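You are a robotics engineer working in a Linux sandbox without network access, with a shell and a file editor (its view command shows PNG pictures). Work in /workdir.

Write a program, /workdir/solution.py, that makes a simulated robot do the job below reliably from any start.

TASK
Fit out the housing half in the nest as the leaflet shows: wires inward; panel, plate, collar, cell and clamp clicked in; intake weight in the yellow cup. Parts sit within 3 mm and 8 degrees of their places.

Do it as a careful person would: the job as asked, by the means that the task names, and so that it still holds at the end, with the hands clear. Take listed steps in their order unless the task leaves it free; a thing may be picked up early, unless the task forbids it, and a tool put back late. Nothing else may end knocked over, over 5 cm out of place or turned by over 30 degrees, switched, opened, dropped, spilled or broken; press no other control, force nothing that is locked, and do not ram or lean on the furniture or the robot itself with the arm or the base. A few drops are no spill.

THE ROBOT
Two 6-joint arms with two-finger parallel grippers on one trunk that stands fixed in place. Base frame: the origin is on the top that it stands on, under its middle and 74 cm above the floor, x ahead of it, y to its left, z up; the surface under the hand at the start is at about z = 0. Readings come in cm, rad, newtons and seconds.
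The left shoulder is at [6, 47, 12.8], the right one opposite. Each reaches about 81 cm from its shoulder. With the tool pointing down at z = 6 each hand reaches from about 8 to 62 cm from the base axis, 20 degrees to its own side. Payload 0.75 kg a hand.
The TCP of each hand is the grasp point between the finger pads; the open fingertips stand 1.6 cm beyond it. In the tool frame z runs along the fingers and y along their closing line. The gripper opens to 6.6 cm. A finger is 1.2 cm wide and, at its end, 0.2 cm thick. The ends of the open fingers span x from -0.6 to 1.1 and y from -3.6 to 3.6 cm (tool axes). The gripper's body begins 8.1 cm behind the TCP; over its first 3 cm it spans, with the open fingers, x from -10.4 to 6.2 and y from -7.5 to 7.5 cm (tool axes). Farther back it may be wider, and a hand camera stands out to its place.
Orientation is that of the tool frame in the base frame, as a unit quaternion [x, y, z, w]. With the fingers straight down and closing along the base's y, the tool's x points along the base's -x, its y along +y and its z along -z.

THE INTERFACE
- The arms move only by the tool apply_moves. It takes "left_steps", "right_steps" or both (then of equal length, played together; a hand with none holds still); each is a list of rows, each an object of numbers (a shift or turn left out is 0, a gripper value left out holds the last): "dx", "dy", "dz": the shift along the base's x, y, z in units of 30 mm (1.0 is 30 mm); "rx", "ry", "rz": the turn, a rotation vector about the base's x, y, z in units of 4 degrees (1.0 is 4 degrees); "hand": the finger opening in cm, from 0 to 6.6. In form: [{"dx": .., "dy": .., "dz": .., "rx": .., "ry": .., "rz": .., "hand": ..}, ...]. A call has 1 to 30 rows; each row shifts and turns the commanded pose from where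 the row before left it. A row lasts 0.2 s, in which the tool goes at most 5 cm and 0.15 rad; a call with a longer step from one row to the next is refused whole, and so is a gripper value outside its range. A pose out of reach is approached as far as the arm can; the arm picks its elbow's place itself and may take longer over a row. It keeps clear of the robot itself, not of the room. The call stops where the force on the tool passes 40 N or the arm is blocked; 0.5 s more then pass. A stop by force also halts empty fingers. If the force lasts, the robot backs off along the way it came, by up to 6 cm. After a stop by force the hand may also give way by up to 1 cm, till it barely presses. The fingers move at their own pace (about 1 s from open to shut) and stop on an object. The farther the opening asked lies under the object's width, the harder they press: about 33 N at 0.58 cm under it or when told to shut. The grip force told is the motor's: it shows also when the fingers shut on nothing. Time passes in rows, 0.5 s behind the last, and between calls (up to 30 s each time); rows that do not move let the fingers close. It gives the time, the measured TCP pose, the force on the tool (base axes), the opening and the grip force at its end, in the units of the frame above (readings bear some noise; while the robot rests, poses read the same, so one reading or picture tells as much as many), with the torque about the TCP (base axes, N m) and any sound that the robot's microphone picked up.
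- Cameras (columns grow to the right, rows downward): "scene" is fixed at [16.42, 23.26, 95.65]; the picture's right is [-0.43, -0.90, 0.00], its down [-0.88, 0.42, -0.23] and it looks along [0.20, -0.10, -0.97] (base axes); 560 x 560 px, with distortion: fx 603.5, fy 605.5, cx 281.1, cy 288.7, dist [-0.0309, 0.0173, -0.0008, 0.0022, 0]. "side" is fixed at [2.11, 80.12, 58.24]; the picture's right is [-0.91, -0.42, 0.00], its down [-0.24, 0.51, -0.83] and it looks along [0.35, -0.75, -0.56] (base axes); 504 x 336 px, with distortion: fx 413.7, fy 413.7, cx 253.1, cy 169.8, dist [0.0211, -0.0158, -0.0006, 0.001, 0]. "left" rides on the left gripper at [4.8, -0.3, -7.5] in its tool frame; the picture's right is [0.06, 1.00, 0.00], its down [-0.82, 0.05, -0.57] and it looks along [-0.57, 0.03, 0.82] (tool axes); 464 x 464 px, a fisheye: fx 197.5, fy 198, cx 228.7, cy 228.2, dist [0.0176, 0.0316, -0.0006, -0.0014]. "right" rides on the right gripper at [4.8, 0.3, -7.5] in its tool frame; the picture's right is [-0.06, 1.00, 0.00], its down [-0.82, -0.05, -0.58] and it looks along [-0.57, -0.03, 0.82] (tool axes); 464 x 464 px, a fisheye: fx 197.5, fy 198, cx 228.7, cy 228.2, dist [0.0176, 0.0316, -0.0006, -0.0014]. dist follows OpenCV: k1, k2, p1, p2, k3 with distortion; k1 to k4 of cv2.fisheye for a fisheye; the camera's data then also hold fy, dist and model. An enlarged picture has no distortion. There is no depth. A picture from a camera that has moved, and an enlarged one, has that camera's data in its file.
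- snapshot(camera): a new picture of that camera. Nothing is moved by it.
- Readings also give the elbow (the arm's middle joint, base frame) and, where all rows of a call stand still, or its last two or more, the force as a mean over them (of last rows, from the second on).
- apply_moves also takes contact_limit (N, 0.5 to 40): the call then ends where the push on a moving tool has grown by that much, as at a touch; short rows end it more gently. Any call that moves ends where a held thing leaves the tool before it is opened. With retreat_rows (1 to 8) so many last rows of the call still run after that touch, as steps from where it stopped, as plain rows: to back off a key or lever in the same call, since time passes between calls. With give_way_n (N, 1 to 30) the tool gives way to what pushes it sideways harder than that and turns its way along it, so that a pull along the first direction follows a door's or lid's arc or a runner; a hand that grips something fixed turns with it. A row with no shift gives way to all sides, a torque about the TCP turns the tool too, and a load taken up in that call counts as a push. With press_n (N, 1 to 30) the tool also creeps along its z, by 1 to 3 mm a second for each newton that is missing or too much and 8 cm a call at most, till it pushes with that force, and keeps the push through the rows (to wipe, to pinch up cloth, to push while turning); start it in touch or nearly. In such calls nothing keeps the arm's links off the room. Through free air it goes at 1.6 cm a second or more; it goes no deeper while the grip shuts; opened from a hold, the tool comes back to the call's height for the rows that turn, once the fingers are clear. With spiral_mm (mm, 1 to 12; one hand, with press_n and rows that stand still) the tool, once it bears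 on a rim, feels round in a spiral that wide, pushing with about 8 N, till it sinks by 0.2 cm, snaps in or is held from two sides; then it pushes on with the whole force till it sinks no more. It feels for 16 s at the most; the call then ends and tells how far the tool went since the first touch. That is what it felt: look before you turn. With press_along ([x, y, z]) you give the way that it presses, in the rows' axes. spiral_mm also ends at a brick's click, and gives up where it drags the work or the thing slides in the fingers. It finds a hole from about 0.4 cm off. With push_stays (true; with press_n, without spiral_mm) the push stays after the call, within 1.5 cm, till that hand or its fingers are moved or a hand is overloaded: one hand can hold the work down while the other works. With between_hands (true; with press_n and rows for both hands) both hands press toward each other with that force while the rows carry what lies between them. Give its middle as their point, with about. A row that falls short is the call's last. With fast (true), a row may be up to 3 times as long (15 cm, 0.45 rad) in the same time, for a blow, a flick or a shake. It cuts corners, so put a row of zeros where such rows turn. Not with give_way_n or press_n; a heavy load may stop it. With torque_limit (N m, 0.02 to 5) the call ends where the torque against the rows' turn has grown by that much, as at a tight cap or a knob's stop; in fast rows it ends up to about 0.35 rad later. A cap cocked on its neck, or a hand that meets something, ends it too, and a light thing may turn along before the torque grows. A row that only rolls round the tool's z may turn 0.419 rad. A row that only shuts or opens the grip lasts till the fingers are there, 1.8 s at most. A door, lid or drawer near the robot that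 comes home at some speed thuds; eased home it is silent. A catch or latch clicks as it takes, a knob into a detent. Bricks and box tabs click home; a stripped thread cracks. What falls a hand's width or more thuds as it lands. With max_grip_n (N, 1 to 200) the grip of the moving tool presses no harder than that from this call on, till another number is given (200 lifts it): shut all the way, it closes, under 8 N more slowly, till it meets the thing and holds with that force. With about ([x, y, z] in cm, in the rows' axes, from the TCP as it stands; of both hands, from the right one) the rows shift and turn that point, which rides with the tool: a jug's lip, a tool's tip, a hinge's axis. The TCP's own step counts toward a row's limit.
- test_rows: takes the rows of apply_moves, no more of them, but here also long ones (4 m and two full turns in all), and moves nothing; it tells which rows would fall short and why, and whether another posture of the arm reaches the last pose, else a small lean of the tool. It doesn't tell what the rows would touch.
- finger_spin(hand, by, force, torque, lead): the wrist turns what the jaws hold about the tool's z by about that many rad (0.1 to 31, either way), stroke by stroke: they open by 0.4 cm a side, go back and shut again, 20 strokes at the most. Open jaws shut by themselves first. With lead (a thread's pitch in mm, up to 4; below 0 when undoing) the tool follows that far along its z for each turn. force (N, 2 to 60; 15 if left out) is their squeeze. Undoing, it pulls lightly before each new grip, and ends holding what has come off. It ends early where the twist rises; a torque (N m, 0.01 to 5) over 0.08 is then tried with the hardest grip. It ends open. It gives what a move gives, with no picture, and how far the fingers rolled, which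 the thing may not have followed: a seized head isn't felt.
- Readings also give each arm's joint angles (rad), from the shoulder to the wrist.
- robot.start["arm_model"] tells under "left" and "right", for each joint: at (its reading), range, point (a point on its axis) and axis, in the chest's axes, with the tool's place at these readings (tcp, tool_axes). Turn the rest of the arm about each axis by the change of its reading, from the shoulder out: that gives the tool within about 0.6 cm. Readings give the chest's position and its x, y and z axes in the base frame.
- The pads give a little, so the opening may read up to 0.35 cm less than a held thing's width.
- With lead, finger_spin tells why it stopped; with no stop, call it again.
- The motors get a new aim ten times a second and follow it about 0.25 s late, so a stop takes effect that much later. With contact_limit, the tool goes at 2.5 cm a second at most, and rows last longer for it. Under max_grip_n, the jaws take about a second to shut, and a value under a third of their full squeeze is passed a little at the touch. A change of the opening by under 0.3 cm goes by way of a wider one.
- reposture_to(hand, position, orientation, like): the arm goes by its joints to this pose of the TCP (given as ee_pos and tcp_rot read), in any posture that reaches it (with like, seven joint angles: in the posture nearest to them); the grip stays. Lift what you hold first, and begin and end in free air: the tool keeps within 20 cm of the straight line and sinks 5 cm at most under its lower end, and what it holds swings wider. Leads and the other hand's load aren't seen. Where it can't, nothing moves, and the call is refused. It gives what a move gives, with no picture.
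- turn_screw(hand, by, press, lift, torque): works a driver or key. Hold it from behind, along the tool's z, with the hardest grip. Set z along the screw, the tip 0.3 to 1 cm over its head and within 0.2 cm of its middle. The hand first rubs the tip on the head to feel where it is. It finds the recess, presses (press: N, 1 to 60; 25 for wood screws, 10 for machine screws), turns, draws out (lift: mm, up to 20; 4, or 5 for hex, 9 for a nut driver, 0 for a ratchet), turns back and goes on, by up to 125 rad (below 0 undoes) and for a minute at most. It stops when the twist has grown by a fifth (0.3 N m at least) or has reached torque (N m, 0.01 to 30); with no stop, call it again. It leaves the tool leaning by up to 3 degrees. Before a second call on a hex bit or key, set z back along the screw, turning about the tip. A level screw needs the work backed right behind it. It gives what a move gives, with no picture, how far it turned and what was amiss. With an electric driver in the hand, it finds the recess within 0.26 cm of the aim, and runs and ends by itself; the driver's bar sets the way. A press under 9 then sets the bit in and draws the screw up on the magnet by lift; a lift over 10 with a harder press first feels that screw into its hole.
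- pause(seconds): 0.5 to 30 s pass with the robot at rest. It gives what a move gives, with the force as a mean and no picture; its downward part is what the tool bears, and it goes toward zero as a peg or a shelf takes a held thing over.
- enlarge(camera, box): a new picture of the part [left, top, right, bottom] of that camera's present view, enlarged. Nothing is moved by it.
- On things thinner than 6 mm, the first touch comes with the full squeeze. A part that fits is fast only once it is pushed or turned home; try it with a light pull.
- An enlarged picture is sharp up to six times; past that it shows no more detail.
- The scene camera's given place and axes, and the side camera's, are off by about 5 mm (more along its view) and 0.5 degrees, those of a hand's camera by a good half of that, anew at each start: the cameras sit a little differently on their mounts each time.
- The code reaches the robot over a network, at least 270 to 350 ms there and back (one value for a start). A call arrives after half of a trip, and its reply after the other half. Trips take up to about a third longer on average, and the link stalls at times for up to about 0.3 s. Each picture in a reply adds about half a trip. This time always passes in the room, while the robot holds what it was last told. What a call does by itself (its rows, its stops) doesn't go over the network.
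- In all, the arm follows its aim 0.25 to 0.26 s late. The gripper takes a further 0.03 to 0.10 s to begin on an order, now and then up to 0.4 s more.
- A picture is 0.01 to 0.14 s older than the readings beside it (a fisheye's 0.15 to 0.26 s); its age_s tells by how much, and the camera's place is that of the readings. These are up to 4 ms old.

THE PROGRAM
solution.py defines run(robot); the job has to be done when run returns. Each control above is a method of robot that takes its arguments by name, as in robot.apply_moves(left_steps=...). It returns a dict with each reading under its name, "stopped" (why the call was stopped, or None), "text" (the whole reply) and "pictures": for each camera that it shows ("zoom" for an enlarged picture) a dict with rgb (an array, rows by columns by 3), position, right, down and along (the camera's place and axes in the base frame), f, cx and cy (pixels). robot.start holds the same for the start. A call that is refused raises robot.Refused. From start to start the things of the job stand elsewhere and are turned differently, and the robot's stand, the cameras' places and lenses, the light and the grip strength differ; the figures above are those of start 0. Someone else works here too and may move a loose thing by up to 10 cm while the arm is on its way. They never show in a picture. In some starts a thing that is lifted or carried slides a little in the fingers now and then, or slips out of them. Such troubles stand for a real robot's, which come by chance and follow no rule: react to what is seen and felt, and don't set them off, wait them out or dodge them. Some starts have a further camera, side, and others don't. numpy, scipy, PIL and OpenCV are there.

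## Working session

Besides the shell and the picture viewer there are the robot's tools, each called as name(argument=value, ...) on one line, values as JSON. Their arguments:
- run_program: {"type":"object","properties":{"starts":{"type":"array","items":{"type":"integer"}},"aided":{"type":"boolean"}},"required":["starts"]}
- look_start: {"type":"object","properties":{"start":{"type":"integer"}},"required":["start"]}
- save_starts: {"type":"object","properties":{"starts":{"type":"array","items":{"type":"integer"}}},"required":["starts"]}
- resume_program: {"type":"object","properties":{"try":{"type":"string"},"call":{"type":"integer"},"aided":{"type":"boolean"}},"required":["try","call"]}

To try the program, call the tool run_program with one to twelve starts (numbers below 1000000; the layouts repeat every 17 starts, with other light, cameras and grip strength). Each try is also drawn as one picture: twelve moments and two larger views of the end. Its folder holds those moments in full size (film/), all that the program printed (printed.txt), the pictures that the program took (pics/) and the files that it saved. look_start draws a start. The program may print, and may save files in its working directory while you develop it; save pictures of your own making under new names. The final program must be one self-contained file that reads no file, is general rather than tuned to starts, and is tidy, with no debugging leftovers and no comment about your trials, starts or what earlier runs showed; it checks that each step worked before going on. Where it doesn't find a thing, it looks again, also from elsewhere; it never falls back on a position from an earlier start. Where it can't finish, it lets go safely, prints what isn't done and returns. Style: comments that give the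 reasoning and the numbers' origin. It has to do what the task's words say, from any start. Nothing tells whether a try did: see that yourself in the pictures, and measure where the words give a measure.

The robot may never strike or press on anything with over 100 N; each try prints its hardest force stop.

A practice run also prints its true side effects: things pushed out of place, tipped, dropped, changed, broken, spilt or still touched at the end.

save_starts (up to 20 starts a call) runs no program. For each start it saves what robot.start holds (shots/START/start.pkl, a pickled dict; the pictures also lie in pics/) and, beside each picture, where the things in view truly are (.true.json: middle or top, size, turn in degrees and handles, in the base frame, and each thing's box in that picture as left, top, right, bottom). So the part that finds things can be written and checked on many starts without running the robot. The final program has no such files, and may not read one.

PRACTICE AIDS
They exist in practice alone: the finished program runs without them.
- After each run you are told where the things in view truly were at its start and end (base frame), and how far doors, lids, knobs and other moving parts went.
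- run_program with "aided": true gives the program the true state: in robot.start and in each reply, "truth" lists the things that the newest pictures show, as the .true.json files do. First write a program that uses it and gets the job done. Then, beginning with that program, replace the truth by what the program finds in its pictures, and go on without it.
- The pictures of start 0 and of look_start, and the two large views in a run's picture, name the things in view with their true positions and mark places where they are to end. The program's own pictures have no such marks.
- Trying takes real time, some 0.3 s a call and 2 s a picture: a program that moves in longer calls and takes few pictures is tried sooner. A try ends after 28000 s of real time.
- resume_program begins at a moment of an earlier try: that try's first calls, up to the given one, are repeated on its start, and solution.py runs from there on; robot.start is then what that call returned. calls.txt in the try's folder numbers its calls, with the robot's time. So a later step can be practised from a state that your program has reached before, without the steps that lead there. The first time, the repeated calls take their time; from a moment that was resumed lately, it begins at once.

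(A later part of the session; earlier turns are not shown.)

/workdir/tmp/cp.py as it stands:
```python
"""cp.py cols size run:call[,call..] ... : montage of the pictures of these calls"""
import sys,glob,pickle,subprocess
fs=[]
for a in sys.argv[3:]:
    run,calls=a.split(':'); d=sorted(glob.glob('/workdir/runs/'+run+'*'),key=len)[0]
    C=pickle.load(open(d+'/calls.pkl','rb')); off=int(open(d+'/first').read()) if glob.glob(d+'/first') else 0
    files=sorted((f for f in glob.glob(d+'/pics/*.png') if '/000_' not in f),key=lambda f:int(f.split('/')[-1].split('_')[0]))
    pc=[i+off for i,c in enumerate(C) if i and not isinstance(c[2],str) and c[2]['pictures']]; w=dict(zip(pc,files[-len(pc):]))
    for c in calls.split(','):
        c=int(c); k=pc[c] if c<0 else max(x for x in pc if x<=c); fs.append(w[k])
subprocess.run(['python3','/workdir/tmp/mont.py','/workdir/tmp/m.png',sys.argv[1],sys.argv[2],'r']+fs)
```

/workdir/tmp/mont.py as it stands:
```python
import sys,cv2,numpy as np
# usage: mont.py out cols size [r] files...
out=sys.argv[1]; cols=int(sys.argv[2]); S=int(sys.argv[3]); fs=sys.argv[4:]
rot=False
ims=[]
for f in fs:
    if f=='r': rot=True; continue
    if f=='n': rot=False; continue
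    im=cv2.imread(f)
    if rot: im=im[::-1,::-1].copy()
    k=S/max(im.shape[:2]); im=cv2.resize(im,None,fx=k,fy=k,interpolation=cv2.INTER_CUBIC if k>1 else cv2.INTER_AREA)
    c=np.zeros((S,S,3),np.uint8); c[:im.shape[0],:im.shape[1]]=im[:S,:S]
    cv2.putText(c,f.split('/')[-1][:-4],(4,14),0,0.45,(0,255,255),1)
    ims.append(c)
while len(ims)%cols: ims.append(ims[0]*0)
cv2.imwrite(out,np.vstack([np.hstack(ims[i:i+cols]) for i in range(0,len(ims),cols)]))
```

View /workdir/tmp/m.png

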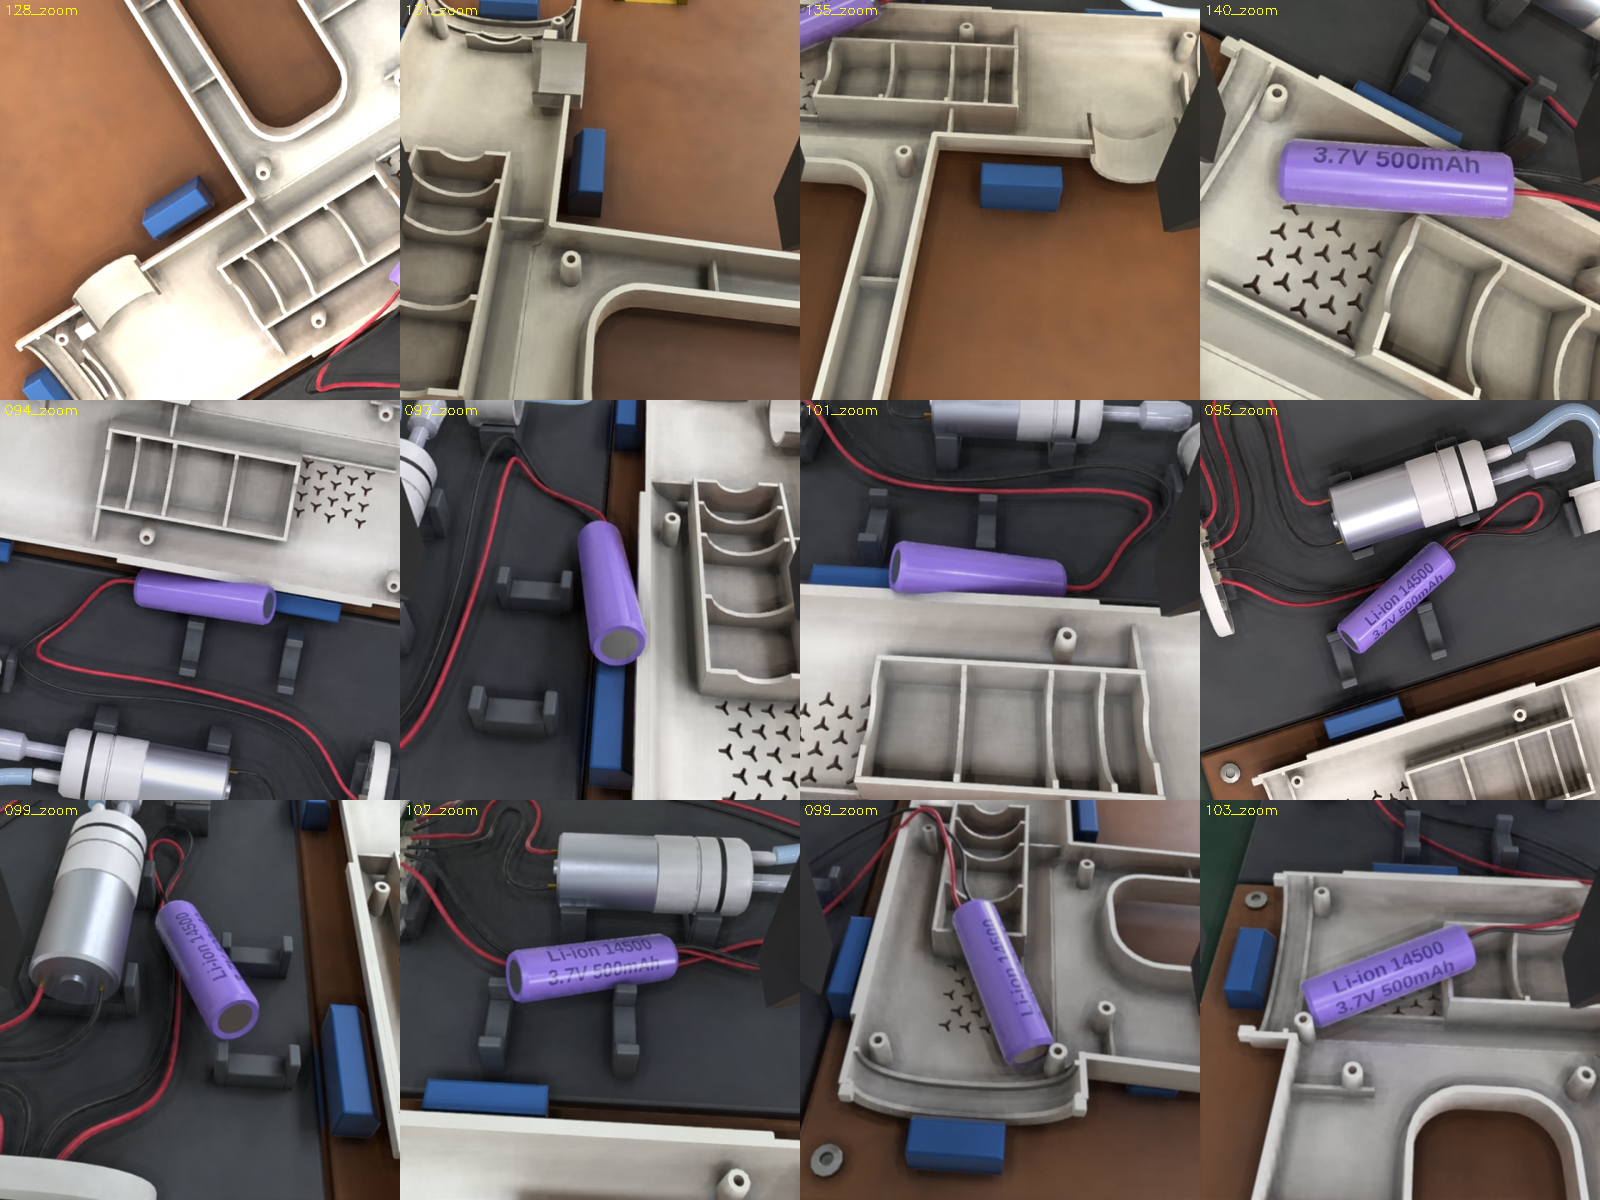

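```bash
cd /workdir && for s in 119 121 125 128; do n=$(grep -m1 "DROP housing" runs/036_start$s/log.txt | awk '{print $1}'); awk -v a=$n '$1>=a && $1<=a+9' runs/036_start$s/log.txt | grep -E "DROP|fit" | cut -c1-140 | head -6; done; python3 tmp/cp.py 3 520 036_start119:42 036_start121:42 036_start125:72
```

```text
 30 PRINT DROP housing from [3.8 9.2 4.8] to [-2.5  9.1 -0.1] 2 t12
 36 fit 12 v1 housing 0.42/116 [ 4.08  9.98 -0.78 -0.71 -0.56  5.95]
 36 fit 13 v1 housing 0.05/14 [24.19 -6.44 -0.99  0.51 -0.12 78.59]
 37 fit 14 v1 housing 0.42/116 [ 4.08  9.99 -0.79 -0.68 -0.53  5.94]
 37 fit 15 v1 housing 0.05/13 [24.18 -6.45 -0.99  0.54 -0.12 78.63]
 38 fit 16 v1 housing 0.41/114 [ 4.09  9.98 -0.8  -0.63 -0.51  5.95]
 30 PRINT DROP housing from [ 5.7 14.4  4.7] to [-1.7 15.6  0.1] -9 t10
 36 fit 12 v1 housing 0.37/92 [  4.73  14.82  -1.02  -1.54   0.36 -10.99]
 36 fit 13 v1 housing 0.25/15 [ 22.58 -31.63  -0.98   0.01  -0.04 179.92]
 37 fit 14 v1 housing 0.36/91 [  4.74  14.84  -1.04  -1.73   0.29 -10.97]
 37 fit 15 v1 housing 0.23/14 [ 22.57 -31.63  -0.98   0.01  -0.04 179.89]
 38 fit 16 v1 housing 0.37/93 [  4.74  14.85  -1.04  -1.65   0.32 -10.91]
 30 PRINT DROP housing from [-0.6  8.6  4.4] to [-6.4  8.9 -0.3] -1 t6
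 36 fit 11 v1 housing 0.52/149 [-0.06  8.9  -0.66  0.67 -0.65 -0.14]
 36 fit 12 v1 housing 0.17/33 [  22.62  -31.38   -1.02    0.05   -0.48 -179.85]
 39 fit 13 v1 housing 0.34/102 [-0.03  8.73 -0.86 -0.04 -0.4  -0.76] | nest 0.79/152 [ 0.    0.08  0.03  0.32 -0.02  0.1 ]
 39 fit 14 v1 housing 0.38/116 [-0.86  8.82 -0.81  0.36 -1.23 -0.64] | nest 0.75/151 [-0.01  0.08  0.03  0.32 -0.05  0.12]
 30 PRINT DROP housing from [0.8 2.4 4.5] to [-5.4  2.5 -0.7] -3 t5
 36 fit 20 v1 housing 0.58/161 [ 1.03  1.76 -0.74  1.66 -1.13 -3.06]
 36 fit 21 v1 housing 0.14/30 [ 22.62 -31.63  -0.99  -0.29  -0.57 179.85]
 39 fit 22 v1 housing 0.38/112 [ 1.24  2.16 -0.84 -0.87 -2.4  -2.09] | nest 0.82/125 [ 0.01  0.04  0.08  0.28 -0.01  0.01]
 39 fit 23 v1 housing 0.41/126 [ 0.03  2.12 -1.01  0.91 -1.87 -3.89] | nest 0.79/125 [ 0.01  0.03  0.08  0.31  0.01 -0.  ]
```

View /workdir/tmp/m.png

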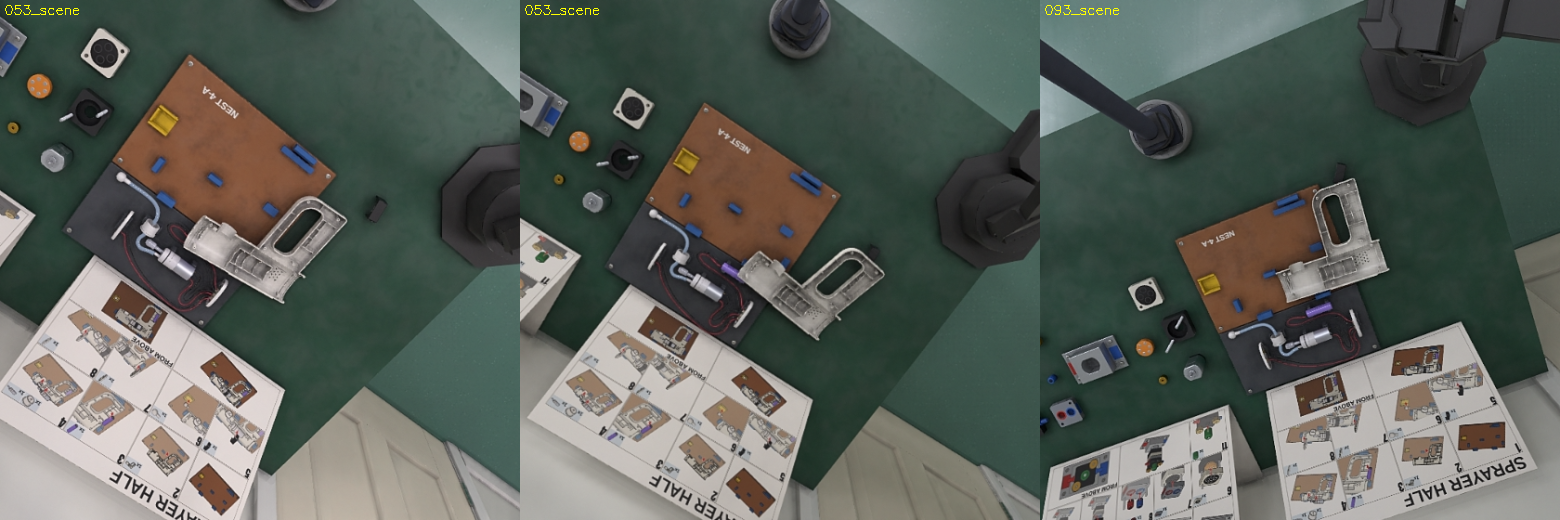

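```bash
cd /workdir; wc src/*.py; cat src/a_geom.py src/b_vision.py
```

```text
   67   192  1725 src/a_geom.py
  319  2336 18070 src/b_vision.py
  198  1766 12412 src/c_models.py
  266  1856 13954 src/d_arm.py
  309  2386 18203 src/e_look.py
  191  1499 10958 src/f_hands.py
  333  1735 15298 src/g_job.py
 1683 11770 90620 total
from collections import Counter, namedtuple
from contextlib import suppress
from itertools import chain

import cv2
import numpy as np
from scipy.linalg import block_diag
from scipy.ndimage import gaussian_filter1d
from scipy.spatial import ConvexHull
from scipy.spatial.transform import Rotation


def unit(v):
    v = np.asarray(v, float)
    return v / (np.linalg.norm(v, axis=-1, keepdims=True) + 1e-12)


def frame(rotation=np.eye(3), place=(0, 0, 0)):
    pose = np.eye(4)
    pose[:3, :3], pose[:3, 3] = rotation, place
    return pose


def shift(x=0, y=0, z=0):
    return frame(place=(x, y, z))


def turn(axis, degrees):
    return frame(Rotation.from_euler(axis, degrees, degrees=True).as_matrix())


def inv(pose):
    return frame(pose[:3, :3].T, -pose[:3, :3].T @ pose[:3, 3])


def put(pose, points):
    return np.asarray(points, float) @ pose[:3, :3].T + pose[:3, 3]


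def twist(v):
    return frame(Rotation.from_rotvec(v[3:]).as_matrix(), v[:3])


def untwist(pose):
    return np.r_[pose[:3, 3], Rotation.from_matrix(pose[:3, :3]).as_rotvec()]


def step_between(a, b):
    """Shift and turn (about a's own origin, in the outer axes) that bring pose a to pose b."""
    return np.r_[b[:3, 3] - a[:3, 3], Rotation.from_matrix(b[:3, :3] @ a[:3, :3].T).as_rotvec()]


def stepped(pose, step):
    return frame(Rotation.from_rotvec(step[3:]).as_matrix() @ pose[:3, :3], pose[:3, 3] + step[:3])


def apart(a, b):
    """Distance (cm) and angle (degrees) between two poses."""
    step = step_between(a, b)
    return np.linalg.norm(step[:3]), np.degrees(np.linalg.norm(step[3:]))


def heading(pose):
    return np.degrees(np.arctan2(pose[1, 0], pose[0, 0]))


UP, DOWN = np.array([0, 0, 1]), turn('y', 180)


# ---------------------------------------------------------------- seeing
# A thing is found by laying the edges of its model over the pictures. Each edge names a tint: a measure
# of colour that is greater on its inner side than on its outer side.
def blackness(rgb):
    """Black is dark and has no hue, while the mat is as dark but green, in the shade too. Red against blue counts
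    less, for a warm or cool cast shifts it. Past 85, about where the mat lies, all is equally far from black."""
    red, green, blue = cv2.split(cv2.GaussianBlur(rgb, (0, 0), .7))
    grey = (red + green + blue) / 3
    return -np.minimum(np.hypot(250 * (green - grey), 55 * (red - blue)) / (grey + 15) + grey / 2, 85)


def mix(*weights):
    return lambda rgb: rgb @ np.float32(weights)


TINTS = dict(blue=mix(-1, 0, 1), brown=mix(1, -.5, -.5), yellow=mix(0, 1, -1), purple=mix(0, -1, 1), dark=mix(-.5, -.5, 0),
             white=lambda rgb: rgb.min(2), grey=lambda rgb: -np.ptp(rgb, axis=2), black=blackness)
STEP = 25  # grey levels; no edge counts for more, so that many fair edges outweigh a few glaring ones
Edges = namedtuple('Edges', 'points normals tints names')
# The things named may move together, by a twist in the frame `pivot` that has the covariance `spread`.
Freedom = namedtuple('Freedom', 'names pivot spread')
Match = namedtuple('Match', 'poses shares counts moves spreads')


class View:
    """A picture with its lens and the pose of its camera."""

    def __init__(self, picture):
        self.rgb = picture['rgb']
        self.focal = np.array([picture['f'], picture.get('fy', picture['f'])])
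        self.centre = np.array([picture['cx'], picture['cy']])
        self.dist = picture.get('dist')
        self.fisheye = picture.get('model') == 'fisheye'
        u, _, v = np.linalg.svd(np.column_stack([picture[k] for k in ('right', 'down', 'along')]))
        self.told = self.pose = frame(u @ v, picture['position'])
        self.hiders = []  # (model, pose) of things that only stand in the way
        self.channels = {}

    def channel(self, tint, blur=0):
        key = tint, round(blur, 1)
        if key not in self.channels:
            self.channels[key] = cv2.GaussianBlur(self.channel(tint), (0, 0), blur) if key[1] else TINTS[tint](np.float32(self.rgb))
        return self.channels[key]

    def project(self, points):
        seen, k = put(inv(self.pose), points), self.dist
        if self.fisheye:
            radius = np.hypot(seen[..., 0], seen[..., 1]) + 1e-9
            angle = np.arctan2(radius, seen[..., 2])
            flat = seen[..., :2] * (angle * np.polyval([*k[3::-1], 1], angle ** 2) / radius)[..., None]
        else:
            flat = seen[..., :2] / np.maximum(seen[..., 2:], 1e-2)
            if k is not None:
                x, y = flat[..., 0], flat[..., 1]
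                r2 = x * x + y * y
                gain = np.polyval([k[4], k[1], k[0], 1], r2)
                flat = np.stack([x * gain + 2 * k[2] * x * y + k[3] * (r2 + 2 * x * x),
                                 y * gain + 2 * k[3] * x * y + k[2] * (r2 + 2 * y * y)], -1)
        return flat * self.focal + self.centre

    def shows(self, pixels):
        inside = ((pixels > 4) & (pixels < np.array(self.rgb.shape[1::-1]) - 5)).all(-1)
        # A fisheye's picture is a disc that just fits the frame.
        return inside & (not self.fisheye or np.linalg.norm(pixels - self.centre, axis=-1) < .475 * len(self.rgb))

    def scale(self, points):
        """Pixels for a centimetre at these points."""
        return self.focal[0] / np.median(np.linalg.norm(np.atleast_2d(points) - self.pose[:3, 3], axis=1))


def sample(image, pixels):
    pixels = pixels.astype(np.float32)
    return cv2.remap(image, pixels[..., 0], pixels[..., 1], cv2.INTER_LINEAR, borderMode=cv2.BORDER_REPLICATE)


def along_path(path, eye, spacing, least):
    """Points on a path that look evenly spread from the eye, and its direction at each."""
    legs = np.diff(path, axis=0)
    run = np.r_[0, np.cumsum(np.linalg.norm(np.cross(legs, unit(path[1:] - eye)), axis=1) + 1e-9)]
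    count = max(int(run[-1] / spacing), least)
    at = (np.arange(count) + .5) * run[-1] / count
    leg = np.searchsorted(run, at) - 1
    return path[leg] + legs[leg] * ((at - run[leg]) / np.diff(run)[leg])[:, None], unit(legs[leg])


class Body:
    """A convex piece. With a tint, its outline is an edge where `keep` says so. It hides what is behind it
    (if it is hollow, only the edges of the nest)."""

    def __init__(self, corners, tint=None, keep=None, hollow=False):
        self.corners, self.tint, self.keep, self.hollow = np.asarray(corners, float), tint, keep, hollow
        self.planes = np.unique(ConvexHull(self.corners).equations.round(5), axis=0)
        self.middle = self.corners.mean(0)

    def edge(self, eye, spacing):
        rays = self.corners - eye
        ahead = unit(self.middle - eye)
        across = np.linalg.svd(ahead[None])[2][1:]
        flat = rays @ across.T / np.maximum(rays @ ahead, 1e-2)[:, None]
        rim = cv2.convexHull(np.float32(1000 * flat), returnPoints=False)[:, 0]
        points, tangent = along_path(self.corners[np.r_[rim, rim[0]]], eye, spacing, 8)
        outward = unit(np.cross(tangent, points - eye))
        outward *= np.sign(((points - self.middle) * outward).sum(1))[:, None]
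        return points, tangent, outward, self.keep(points) if self.keep else np.ones(len(points), bool)

    def crossed(self, points, eye, margin, first):
        """Which lines of sight pass through the body, from `first` cm in front of their point on."""
        height = points @ self.planes[:, :3].T + self.planes[:, 3] - margin
        slope = unit(eye - points) @ self.planes[:, :3].T + 1e-9
        meet = -height / slope
        enter = np.where(slope < 0, meet, first).max(1)
        leave = np.where(slope > 0, meet, np.inf).min(1)
        return (enter < leave) & (enter < np.linalg.norm(eye - points, axis=1))


class Line:
    """The edge of a flat top, with the drop on its right. It counts only where it faces away
    from the eye, for on the near side top and flank have the same colour."""

    def __init__(self, corners, tint):
        self.corners, self.tint = np.asarray(corners, float), tint

    def edge(self, eye, spacing):
        points, tangent = along_path(self.corners, eye, spacing, 2)
        side, sight = unit(np.cross(tangent, UP)), unit(points - eye)
        outward = unit(np.cross(tangent, sight))
        outward *= np.sign(((side + UP) * outward).sum(1))[:, None]
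        return points, tangent, outward, ((side * sight).sum(1) > -.03) & (sight @ UP < 0)


class Ring:
    """The edge of a band round the y axis of a cylinder; the band ends toward +y or -y, as `way` says."""

    def __init__(self, corners, tint, way):
        self.corners, self.tint, self.way = np.vstack([corners, corners[:1]]), tint, way

    def edge(self, eye, spacing):
        points, tangent = along_path(self.corners, eye, spacing, 8)
        facing = (unit(points * [1, 0, 1]) * unit(eye - points)).sum(1)
        return points, tangent, np.tile([0., self.way, 0], (len(points), 1)), facing > .3


def edges_of(view, poses, spacing):
    """The edges that a view should show of the things at these poses, about `spacing` pixels apart."""
    eye, found = view.pose[:3, 3], []
    for name, pose in poses.items():
        local_eye = put(inv(pose), eye)
        for piece in MODELS[name]:
            if piece.tint:
                distance = np.linalg.norm(piece.corners - local_eye, axis=1).mean()
                points, tangent, outward, keep = piece.edge(local_eye, spacing * distance / view.focal[0])
                found.append((put(pose, points[keep]), tangent[keep] @ pose[:3, :3].T, outward[keep] @ pose[:3, :3].T,
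                              *(np.full(keep.sum(), label) for label in (piece.tint, name, id(piece)))))
    found = [np.concatenate(column) for column in zip(*found)]
    # An edge seen nearly end-on has no clear direction in the picture.
    keep = view.shows(view.project(found[0])) & (np.abs((unit(found[0] - eye) * found[1]).sum(1)) < .97)
    points, tangent, outward, tints, names, owner = (column[keep] for column in found)
    pixels, keep = view.project(points), np.ones(len(points), bool)
    normals = unit((view.project(points + .01 * tangent) - pixels)[:, ::-1] * [1, -1])
    normals *= np.sign((normals * (view.project(points + .01 * outward) - pixels)).sum(1))[:, None]
    for name, model, pose in [(n, MODELS[n], p) for n, p in poses.items()] + [('', *hider) for hider in view.hiders]:
        local, local_eye, own = put(inv(pose), points), put(inv(pose), eye), names == name
        for body in model:
            if isinstance(body, Body):
                # Pieces of one colour melt into one outline, whichever is in front.
                melts = own & (tints == body.tint)
                for which, margin, first in ((melts, -.01, -9), (own & ~melts, -.01, .1), (~own, .08, .3)):
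                    which = which & keep & (names == 'nest' if body.hollow else owner != id(body))
                    if which.any():
                        keep[which] = ~body.crossed(local[which], local_eye, margin, first)
    return Edges(points[keep], normals[keep], tints[keep], names[keep])


def nearest_steps(view, edges, reach):
    """For each edge point, the best step in its tint within `reach` pixels across it, and a weight."""
    blur = max(1, reach / 6)
    across = np.arange(-reach - 3 * blur, reach + 3 * blur + .01, .5)
    pixels, normals = view.project(edges.points), edges.normals
    profile = np.zeros((len(pixels), len(across)), np.float32)
    for tint in set(edges.tints):
        own = edges.tints == tint
        line = pixels[own, None] + across[:, None] * normals[own, None]
        for aside in (-1.2, 0, 1.2):
            profile[own] += sample(view.channel(tint), line + aside * normals[own, None, ::-1] * [1, -1]) / 3
    fall = -2 * gaussian_filter1d(profile, 2 * blur, axis=1, order=1)
    before, here, after = fall[:, :-2], fall[:, 1:-1], fall[:, 2:]
    peaks = (here > before) & (here >= after) & (np.abs(across[1:-1]) <= reach)
    score = np.where(peaks, here * np.exp(-.5 * (across[1:-1] / reach) ** 2), 0)
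    best = np.arange(len(pixels)), score.argmax(1)
    curve = np.minimum(before[best] - 2 * here[best] + after[best], -1e-6)
    offset = across[1:-1][best[1]] + .5 * np.clip(.5 * (before[best] - after[best]) / curve, -1, 1)
    # The grain makes falls of up to about 2 grey levels a pixel.
    weight = np.clip((np.where(score[best] > 0, here[best], 0) * blur - 2) / 5, 0, 1)
    return pixels + normals * offset[:, None], weight


def evidence(view, poses, pivot, moves, grain):
    """How well the view shows these things after each of many moves (twists in the frame `pivot`, about
    `grain` cm apart): the sum of the steps across their edges, and the number of edge points."""
    width = max(1, grain * view.scale([pose[:3, 3] for pose in poses.values()]))
    edges = edges_of(view, poses, 1.5 * width)
    turns = Rotation.from_rotvec(moves[:, 3:]).as_matrix()
    score, stride = np.zeros(len(moves)), len(edges.points) // 300 + 1
    for tint in set(edges.tints[::stride]):
        own = np.flatnonzero(edges.tints[::stride] == tint) * stride
        image = view.channel(tint, .5 * width)
        local = put(inv(pivot), edges.points[own])
        pixels = view.project(put(pivot, local @ turns.transpose(0, 2, 1) + moves[:, None, :3]))
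        aside = .8 * width * edges.normals[own]
        score += np.clip(sample(image, pixels - aside) - sample(image, pixels + aside), -STEP, STEP).sum(1)
    return score, len(edges.points[::stride])


def search(view, poses, pivot, moves, grain):
    """The best of these moves; none, if the view would show next to nothing of the things."""
    score, count = evidence(view, poses, pivot, moves, grain)
    return moves[score.argmax()] * (count >= 5)


def hunt(views, name, guesses, shifts, grain):
    """Guesses at a thing's pose, each after the shift (in the first camera's axes) that suits the views best,
    in the order of their merit. Dividing by the root of the count is fair to long and short outlines."""
    axes, ranked = views[0].pose[:3, :3], []
    for guess in guesses:
        scores, counts = zip(*(evidence(view, {name: guess}, frame(axes), shifts, grain) for view in views))
        score = np.sum(scores, axis=0) / np.sqrt(sum(counts) + 1)
        ranked.append((score.max(), shift(*axes @ shifts[score.argmax(), :3]) @ guess))
    return [pose for _, pose in sorted(ranked, key=lambda entry: -entry[0])]


def lattice(spans, steps):
    """All twists within +-spans, at these steps."""
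    axes = [np.arange(-round(span / step), round(span / step) + 1) * step for span, step in zip(spans, steps)]
    return np.stack(np.meshgrid(*axes), -1).reshape(-1, 6)


def fit(views, poses, freedoms, reaches, moves=None):
    """Move the things, as their freedoms allow, till their edges lie on those of the views. `reaches` are the
    ever shorter distances (cm) at which edges are sought. A thing's share is that of its edges that agree."""
    def placed(moves):
        now = dict(poses)
        for (names, pivot, _), move in zip(freedoms, moves):
            now.update({name: pivot @ twist(move) @ inv(pivot) @ now[name] for name in names})
        return now

    moves = np.zeros((len(freedoms), 6)) if moves is None else np.array(moves)
    stiffness = block_diag(*(np.linalg.inv(freedom.spread) for freedom in freedoms))
    for reach in reaches:
        then, marks = placed(moves), []
        for view in views:
            edges = edges_of(view, then, 4)
            if len(edges.points):
                scale = view.scale(edges.points)
                pixels = np.clip(reach * scale, 2, 30)
                marks.append((view, edges, scale, pixels, *nearest_steps(view, edges, pixels)))
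        for _ in range(3):
            now, information, pull = placed(moves), stiffness.copy(), stiffness @ moves.ravel()
            agreeing, expected = Counter(), Counter()
            for view, edges, scale, pixels, hits, weight in marks:
                points = edges.points.copy()
                for name in poses:
                    points[edges.names == name] = put(now[name] @ inv(then[name]), points[edges.names == name])
                miss, *nudged = (((view.project(points + d) - hits) * edges.normals).sum(1) for d in 1e-3 * np.eye(4, 3, -1))
                rise = (np.transpose(nudged) - miss[:, None]) / 1e-3
                slope = np.hstack([part @ pivot[:3, :3] * np.isin(edges.names, list(names))[:, None]
                                   for names, pivot, _ in freedoms for part in (rise, np.cross(points - pivot[:3, 3], rise))])
                # Edges are good to half a pixel, models to 0.2 mm; neighbours on an edge err together.
                noise = max(np.hypot(.5, .02 * scale), pixels / 3)
                trust = .3 * weight / (1 + (miss / noise) ** 2) ** 2 / noise ** 2
                information += slope.T * trust @ slope
                pull += slope.T @ (trust * miss)
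                agreeing.update(edges.names[(weight > .2) & (np.abs(miss) < np.hypot(1, .05 * scale))])
                expected.update(edges.names)
            moves = moves - np.linalg.solve(information, pull).reshape(-1, 6)
    spread = np.linalg.inv(information)
    return Match(placed(moves), {name: agreeing[name] / max(expected[name], 1) for name in poses}, agreeing, moves,
                 [spread[i:i + 6, i:i + 6] for i in range(0, len(spread), 6)])


def fit_best(views, name, guesses, spread, reaches):
    """One thing's pose and share, from the guess that ends best: most edges that agree, and few that do not.
    The spread is about the thing's own origin, in the outer axes."""
    matches = [fit(views, {name: pose}, [Freedom([name], shift(*pose[:3, 3]), spread)], reaches) for pose in guesses]
    best = max(matches, key=lambda match: match.counts[name] * match.shares[name] ** 2)
    return best.poses[name], best.shares[name]


def spread_of(cm, degrees):
    return np.diag(np.r_[np.broadcast_to(cm, 3), np.radians(np.broadcast_to(degrees, 3))] ** 2)


def spots(view, tint, shape, height, area, cell, turns, most):
    """The likeliest level poses, best first, of a flat shape that stands out in a tint at this height.
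    `shape` lists polygons, each with 1 (solid) or 0 (a hole); `area` is (x0, x1, y0, y1)."""
    xs, ys = np.arange(area[0], area[1], cell), np.arange(area[2], area[3], cell)
    plan = np.stack(np.broadcast_arrays(xs[None], ys[:, None], height), -1)
    pixels = view.project(plan)
    image = sample(view.channel(tint, .4 * cell * view.scale(plan[len(ys) // 2, len(xs) // 2])), pixels)
    half = int(max(np.linalg.norm(polygon, axis=1).max() for polygon, _ in shape) / cell) + 5
    best, best_turn = np.full(image.shape, -np.inf), np.zeros(image.shape)
    for degrees in turns:
        mask = np.zeros((2 * half + 1,) * 2, np.uint8)
        for polygon, solid in shape:
            cv2.fillPoly(mask, [np.int32(16 * (np.array(polygon) @ turn('z', degrees)[:2, :2].T / cell + half))], solid, shift=4)
        band = cv2.dilate(mask, np.ones((7, 7), np.uint8)) - mask
        inner, outer = (cv2.filter2D(image, -1, np.float32(part / part.sum())) for part in (mask, band))
        # Contrast over the unevenness within and around: a stray bright thing then scores low.
        uneven = sum(cv2.filter2D(image ** 2, -1, np.float32(part / part.sum())) for part in (mask, band)) - inner ** 2 - outer ** 2
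        score = (inner - outer) / np.sqrt(np.maximum(uneven, 0) + 25)
        best_turn[score > best], best = degrees, np.maximum(score, best)
    best[~view.shows(pixels)] = -np.inf
    found = []
    for _ in range(most):
        row, column = np.unravel_index(best.argmax(), best.shape)
        found.append(shift(xs[column], ys[row], height) @ turn('z', best_turn[row, column]))
        best[np.hypot(xs - xs[column], (ys - ys[row])[:, None]) < .5 * half * cell] = -np.inf
    return found
```

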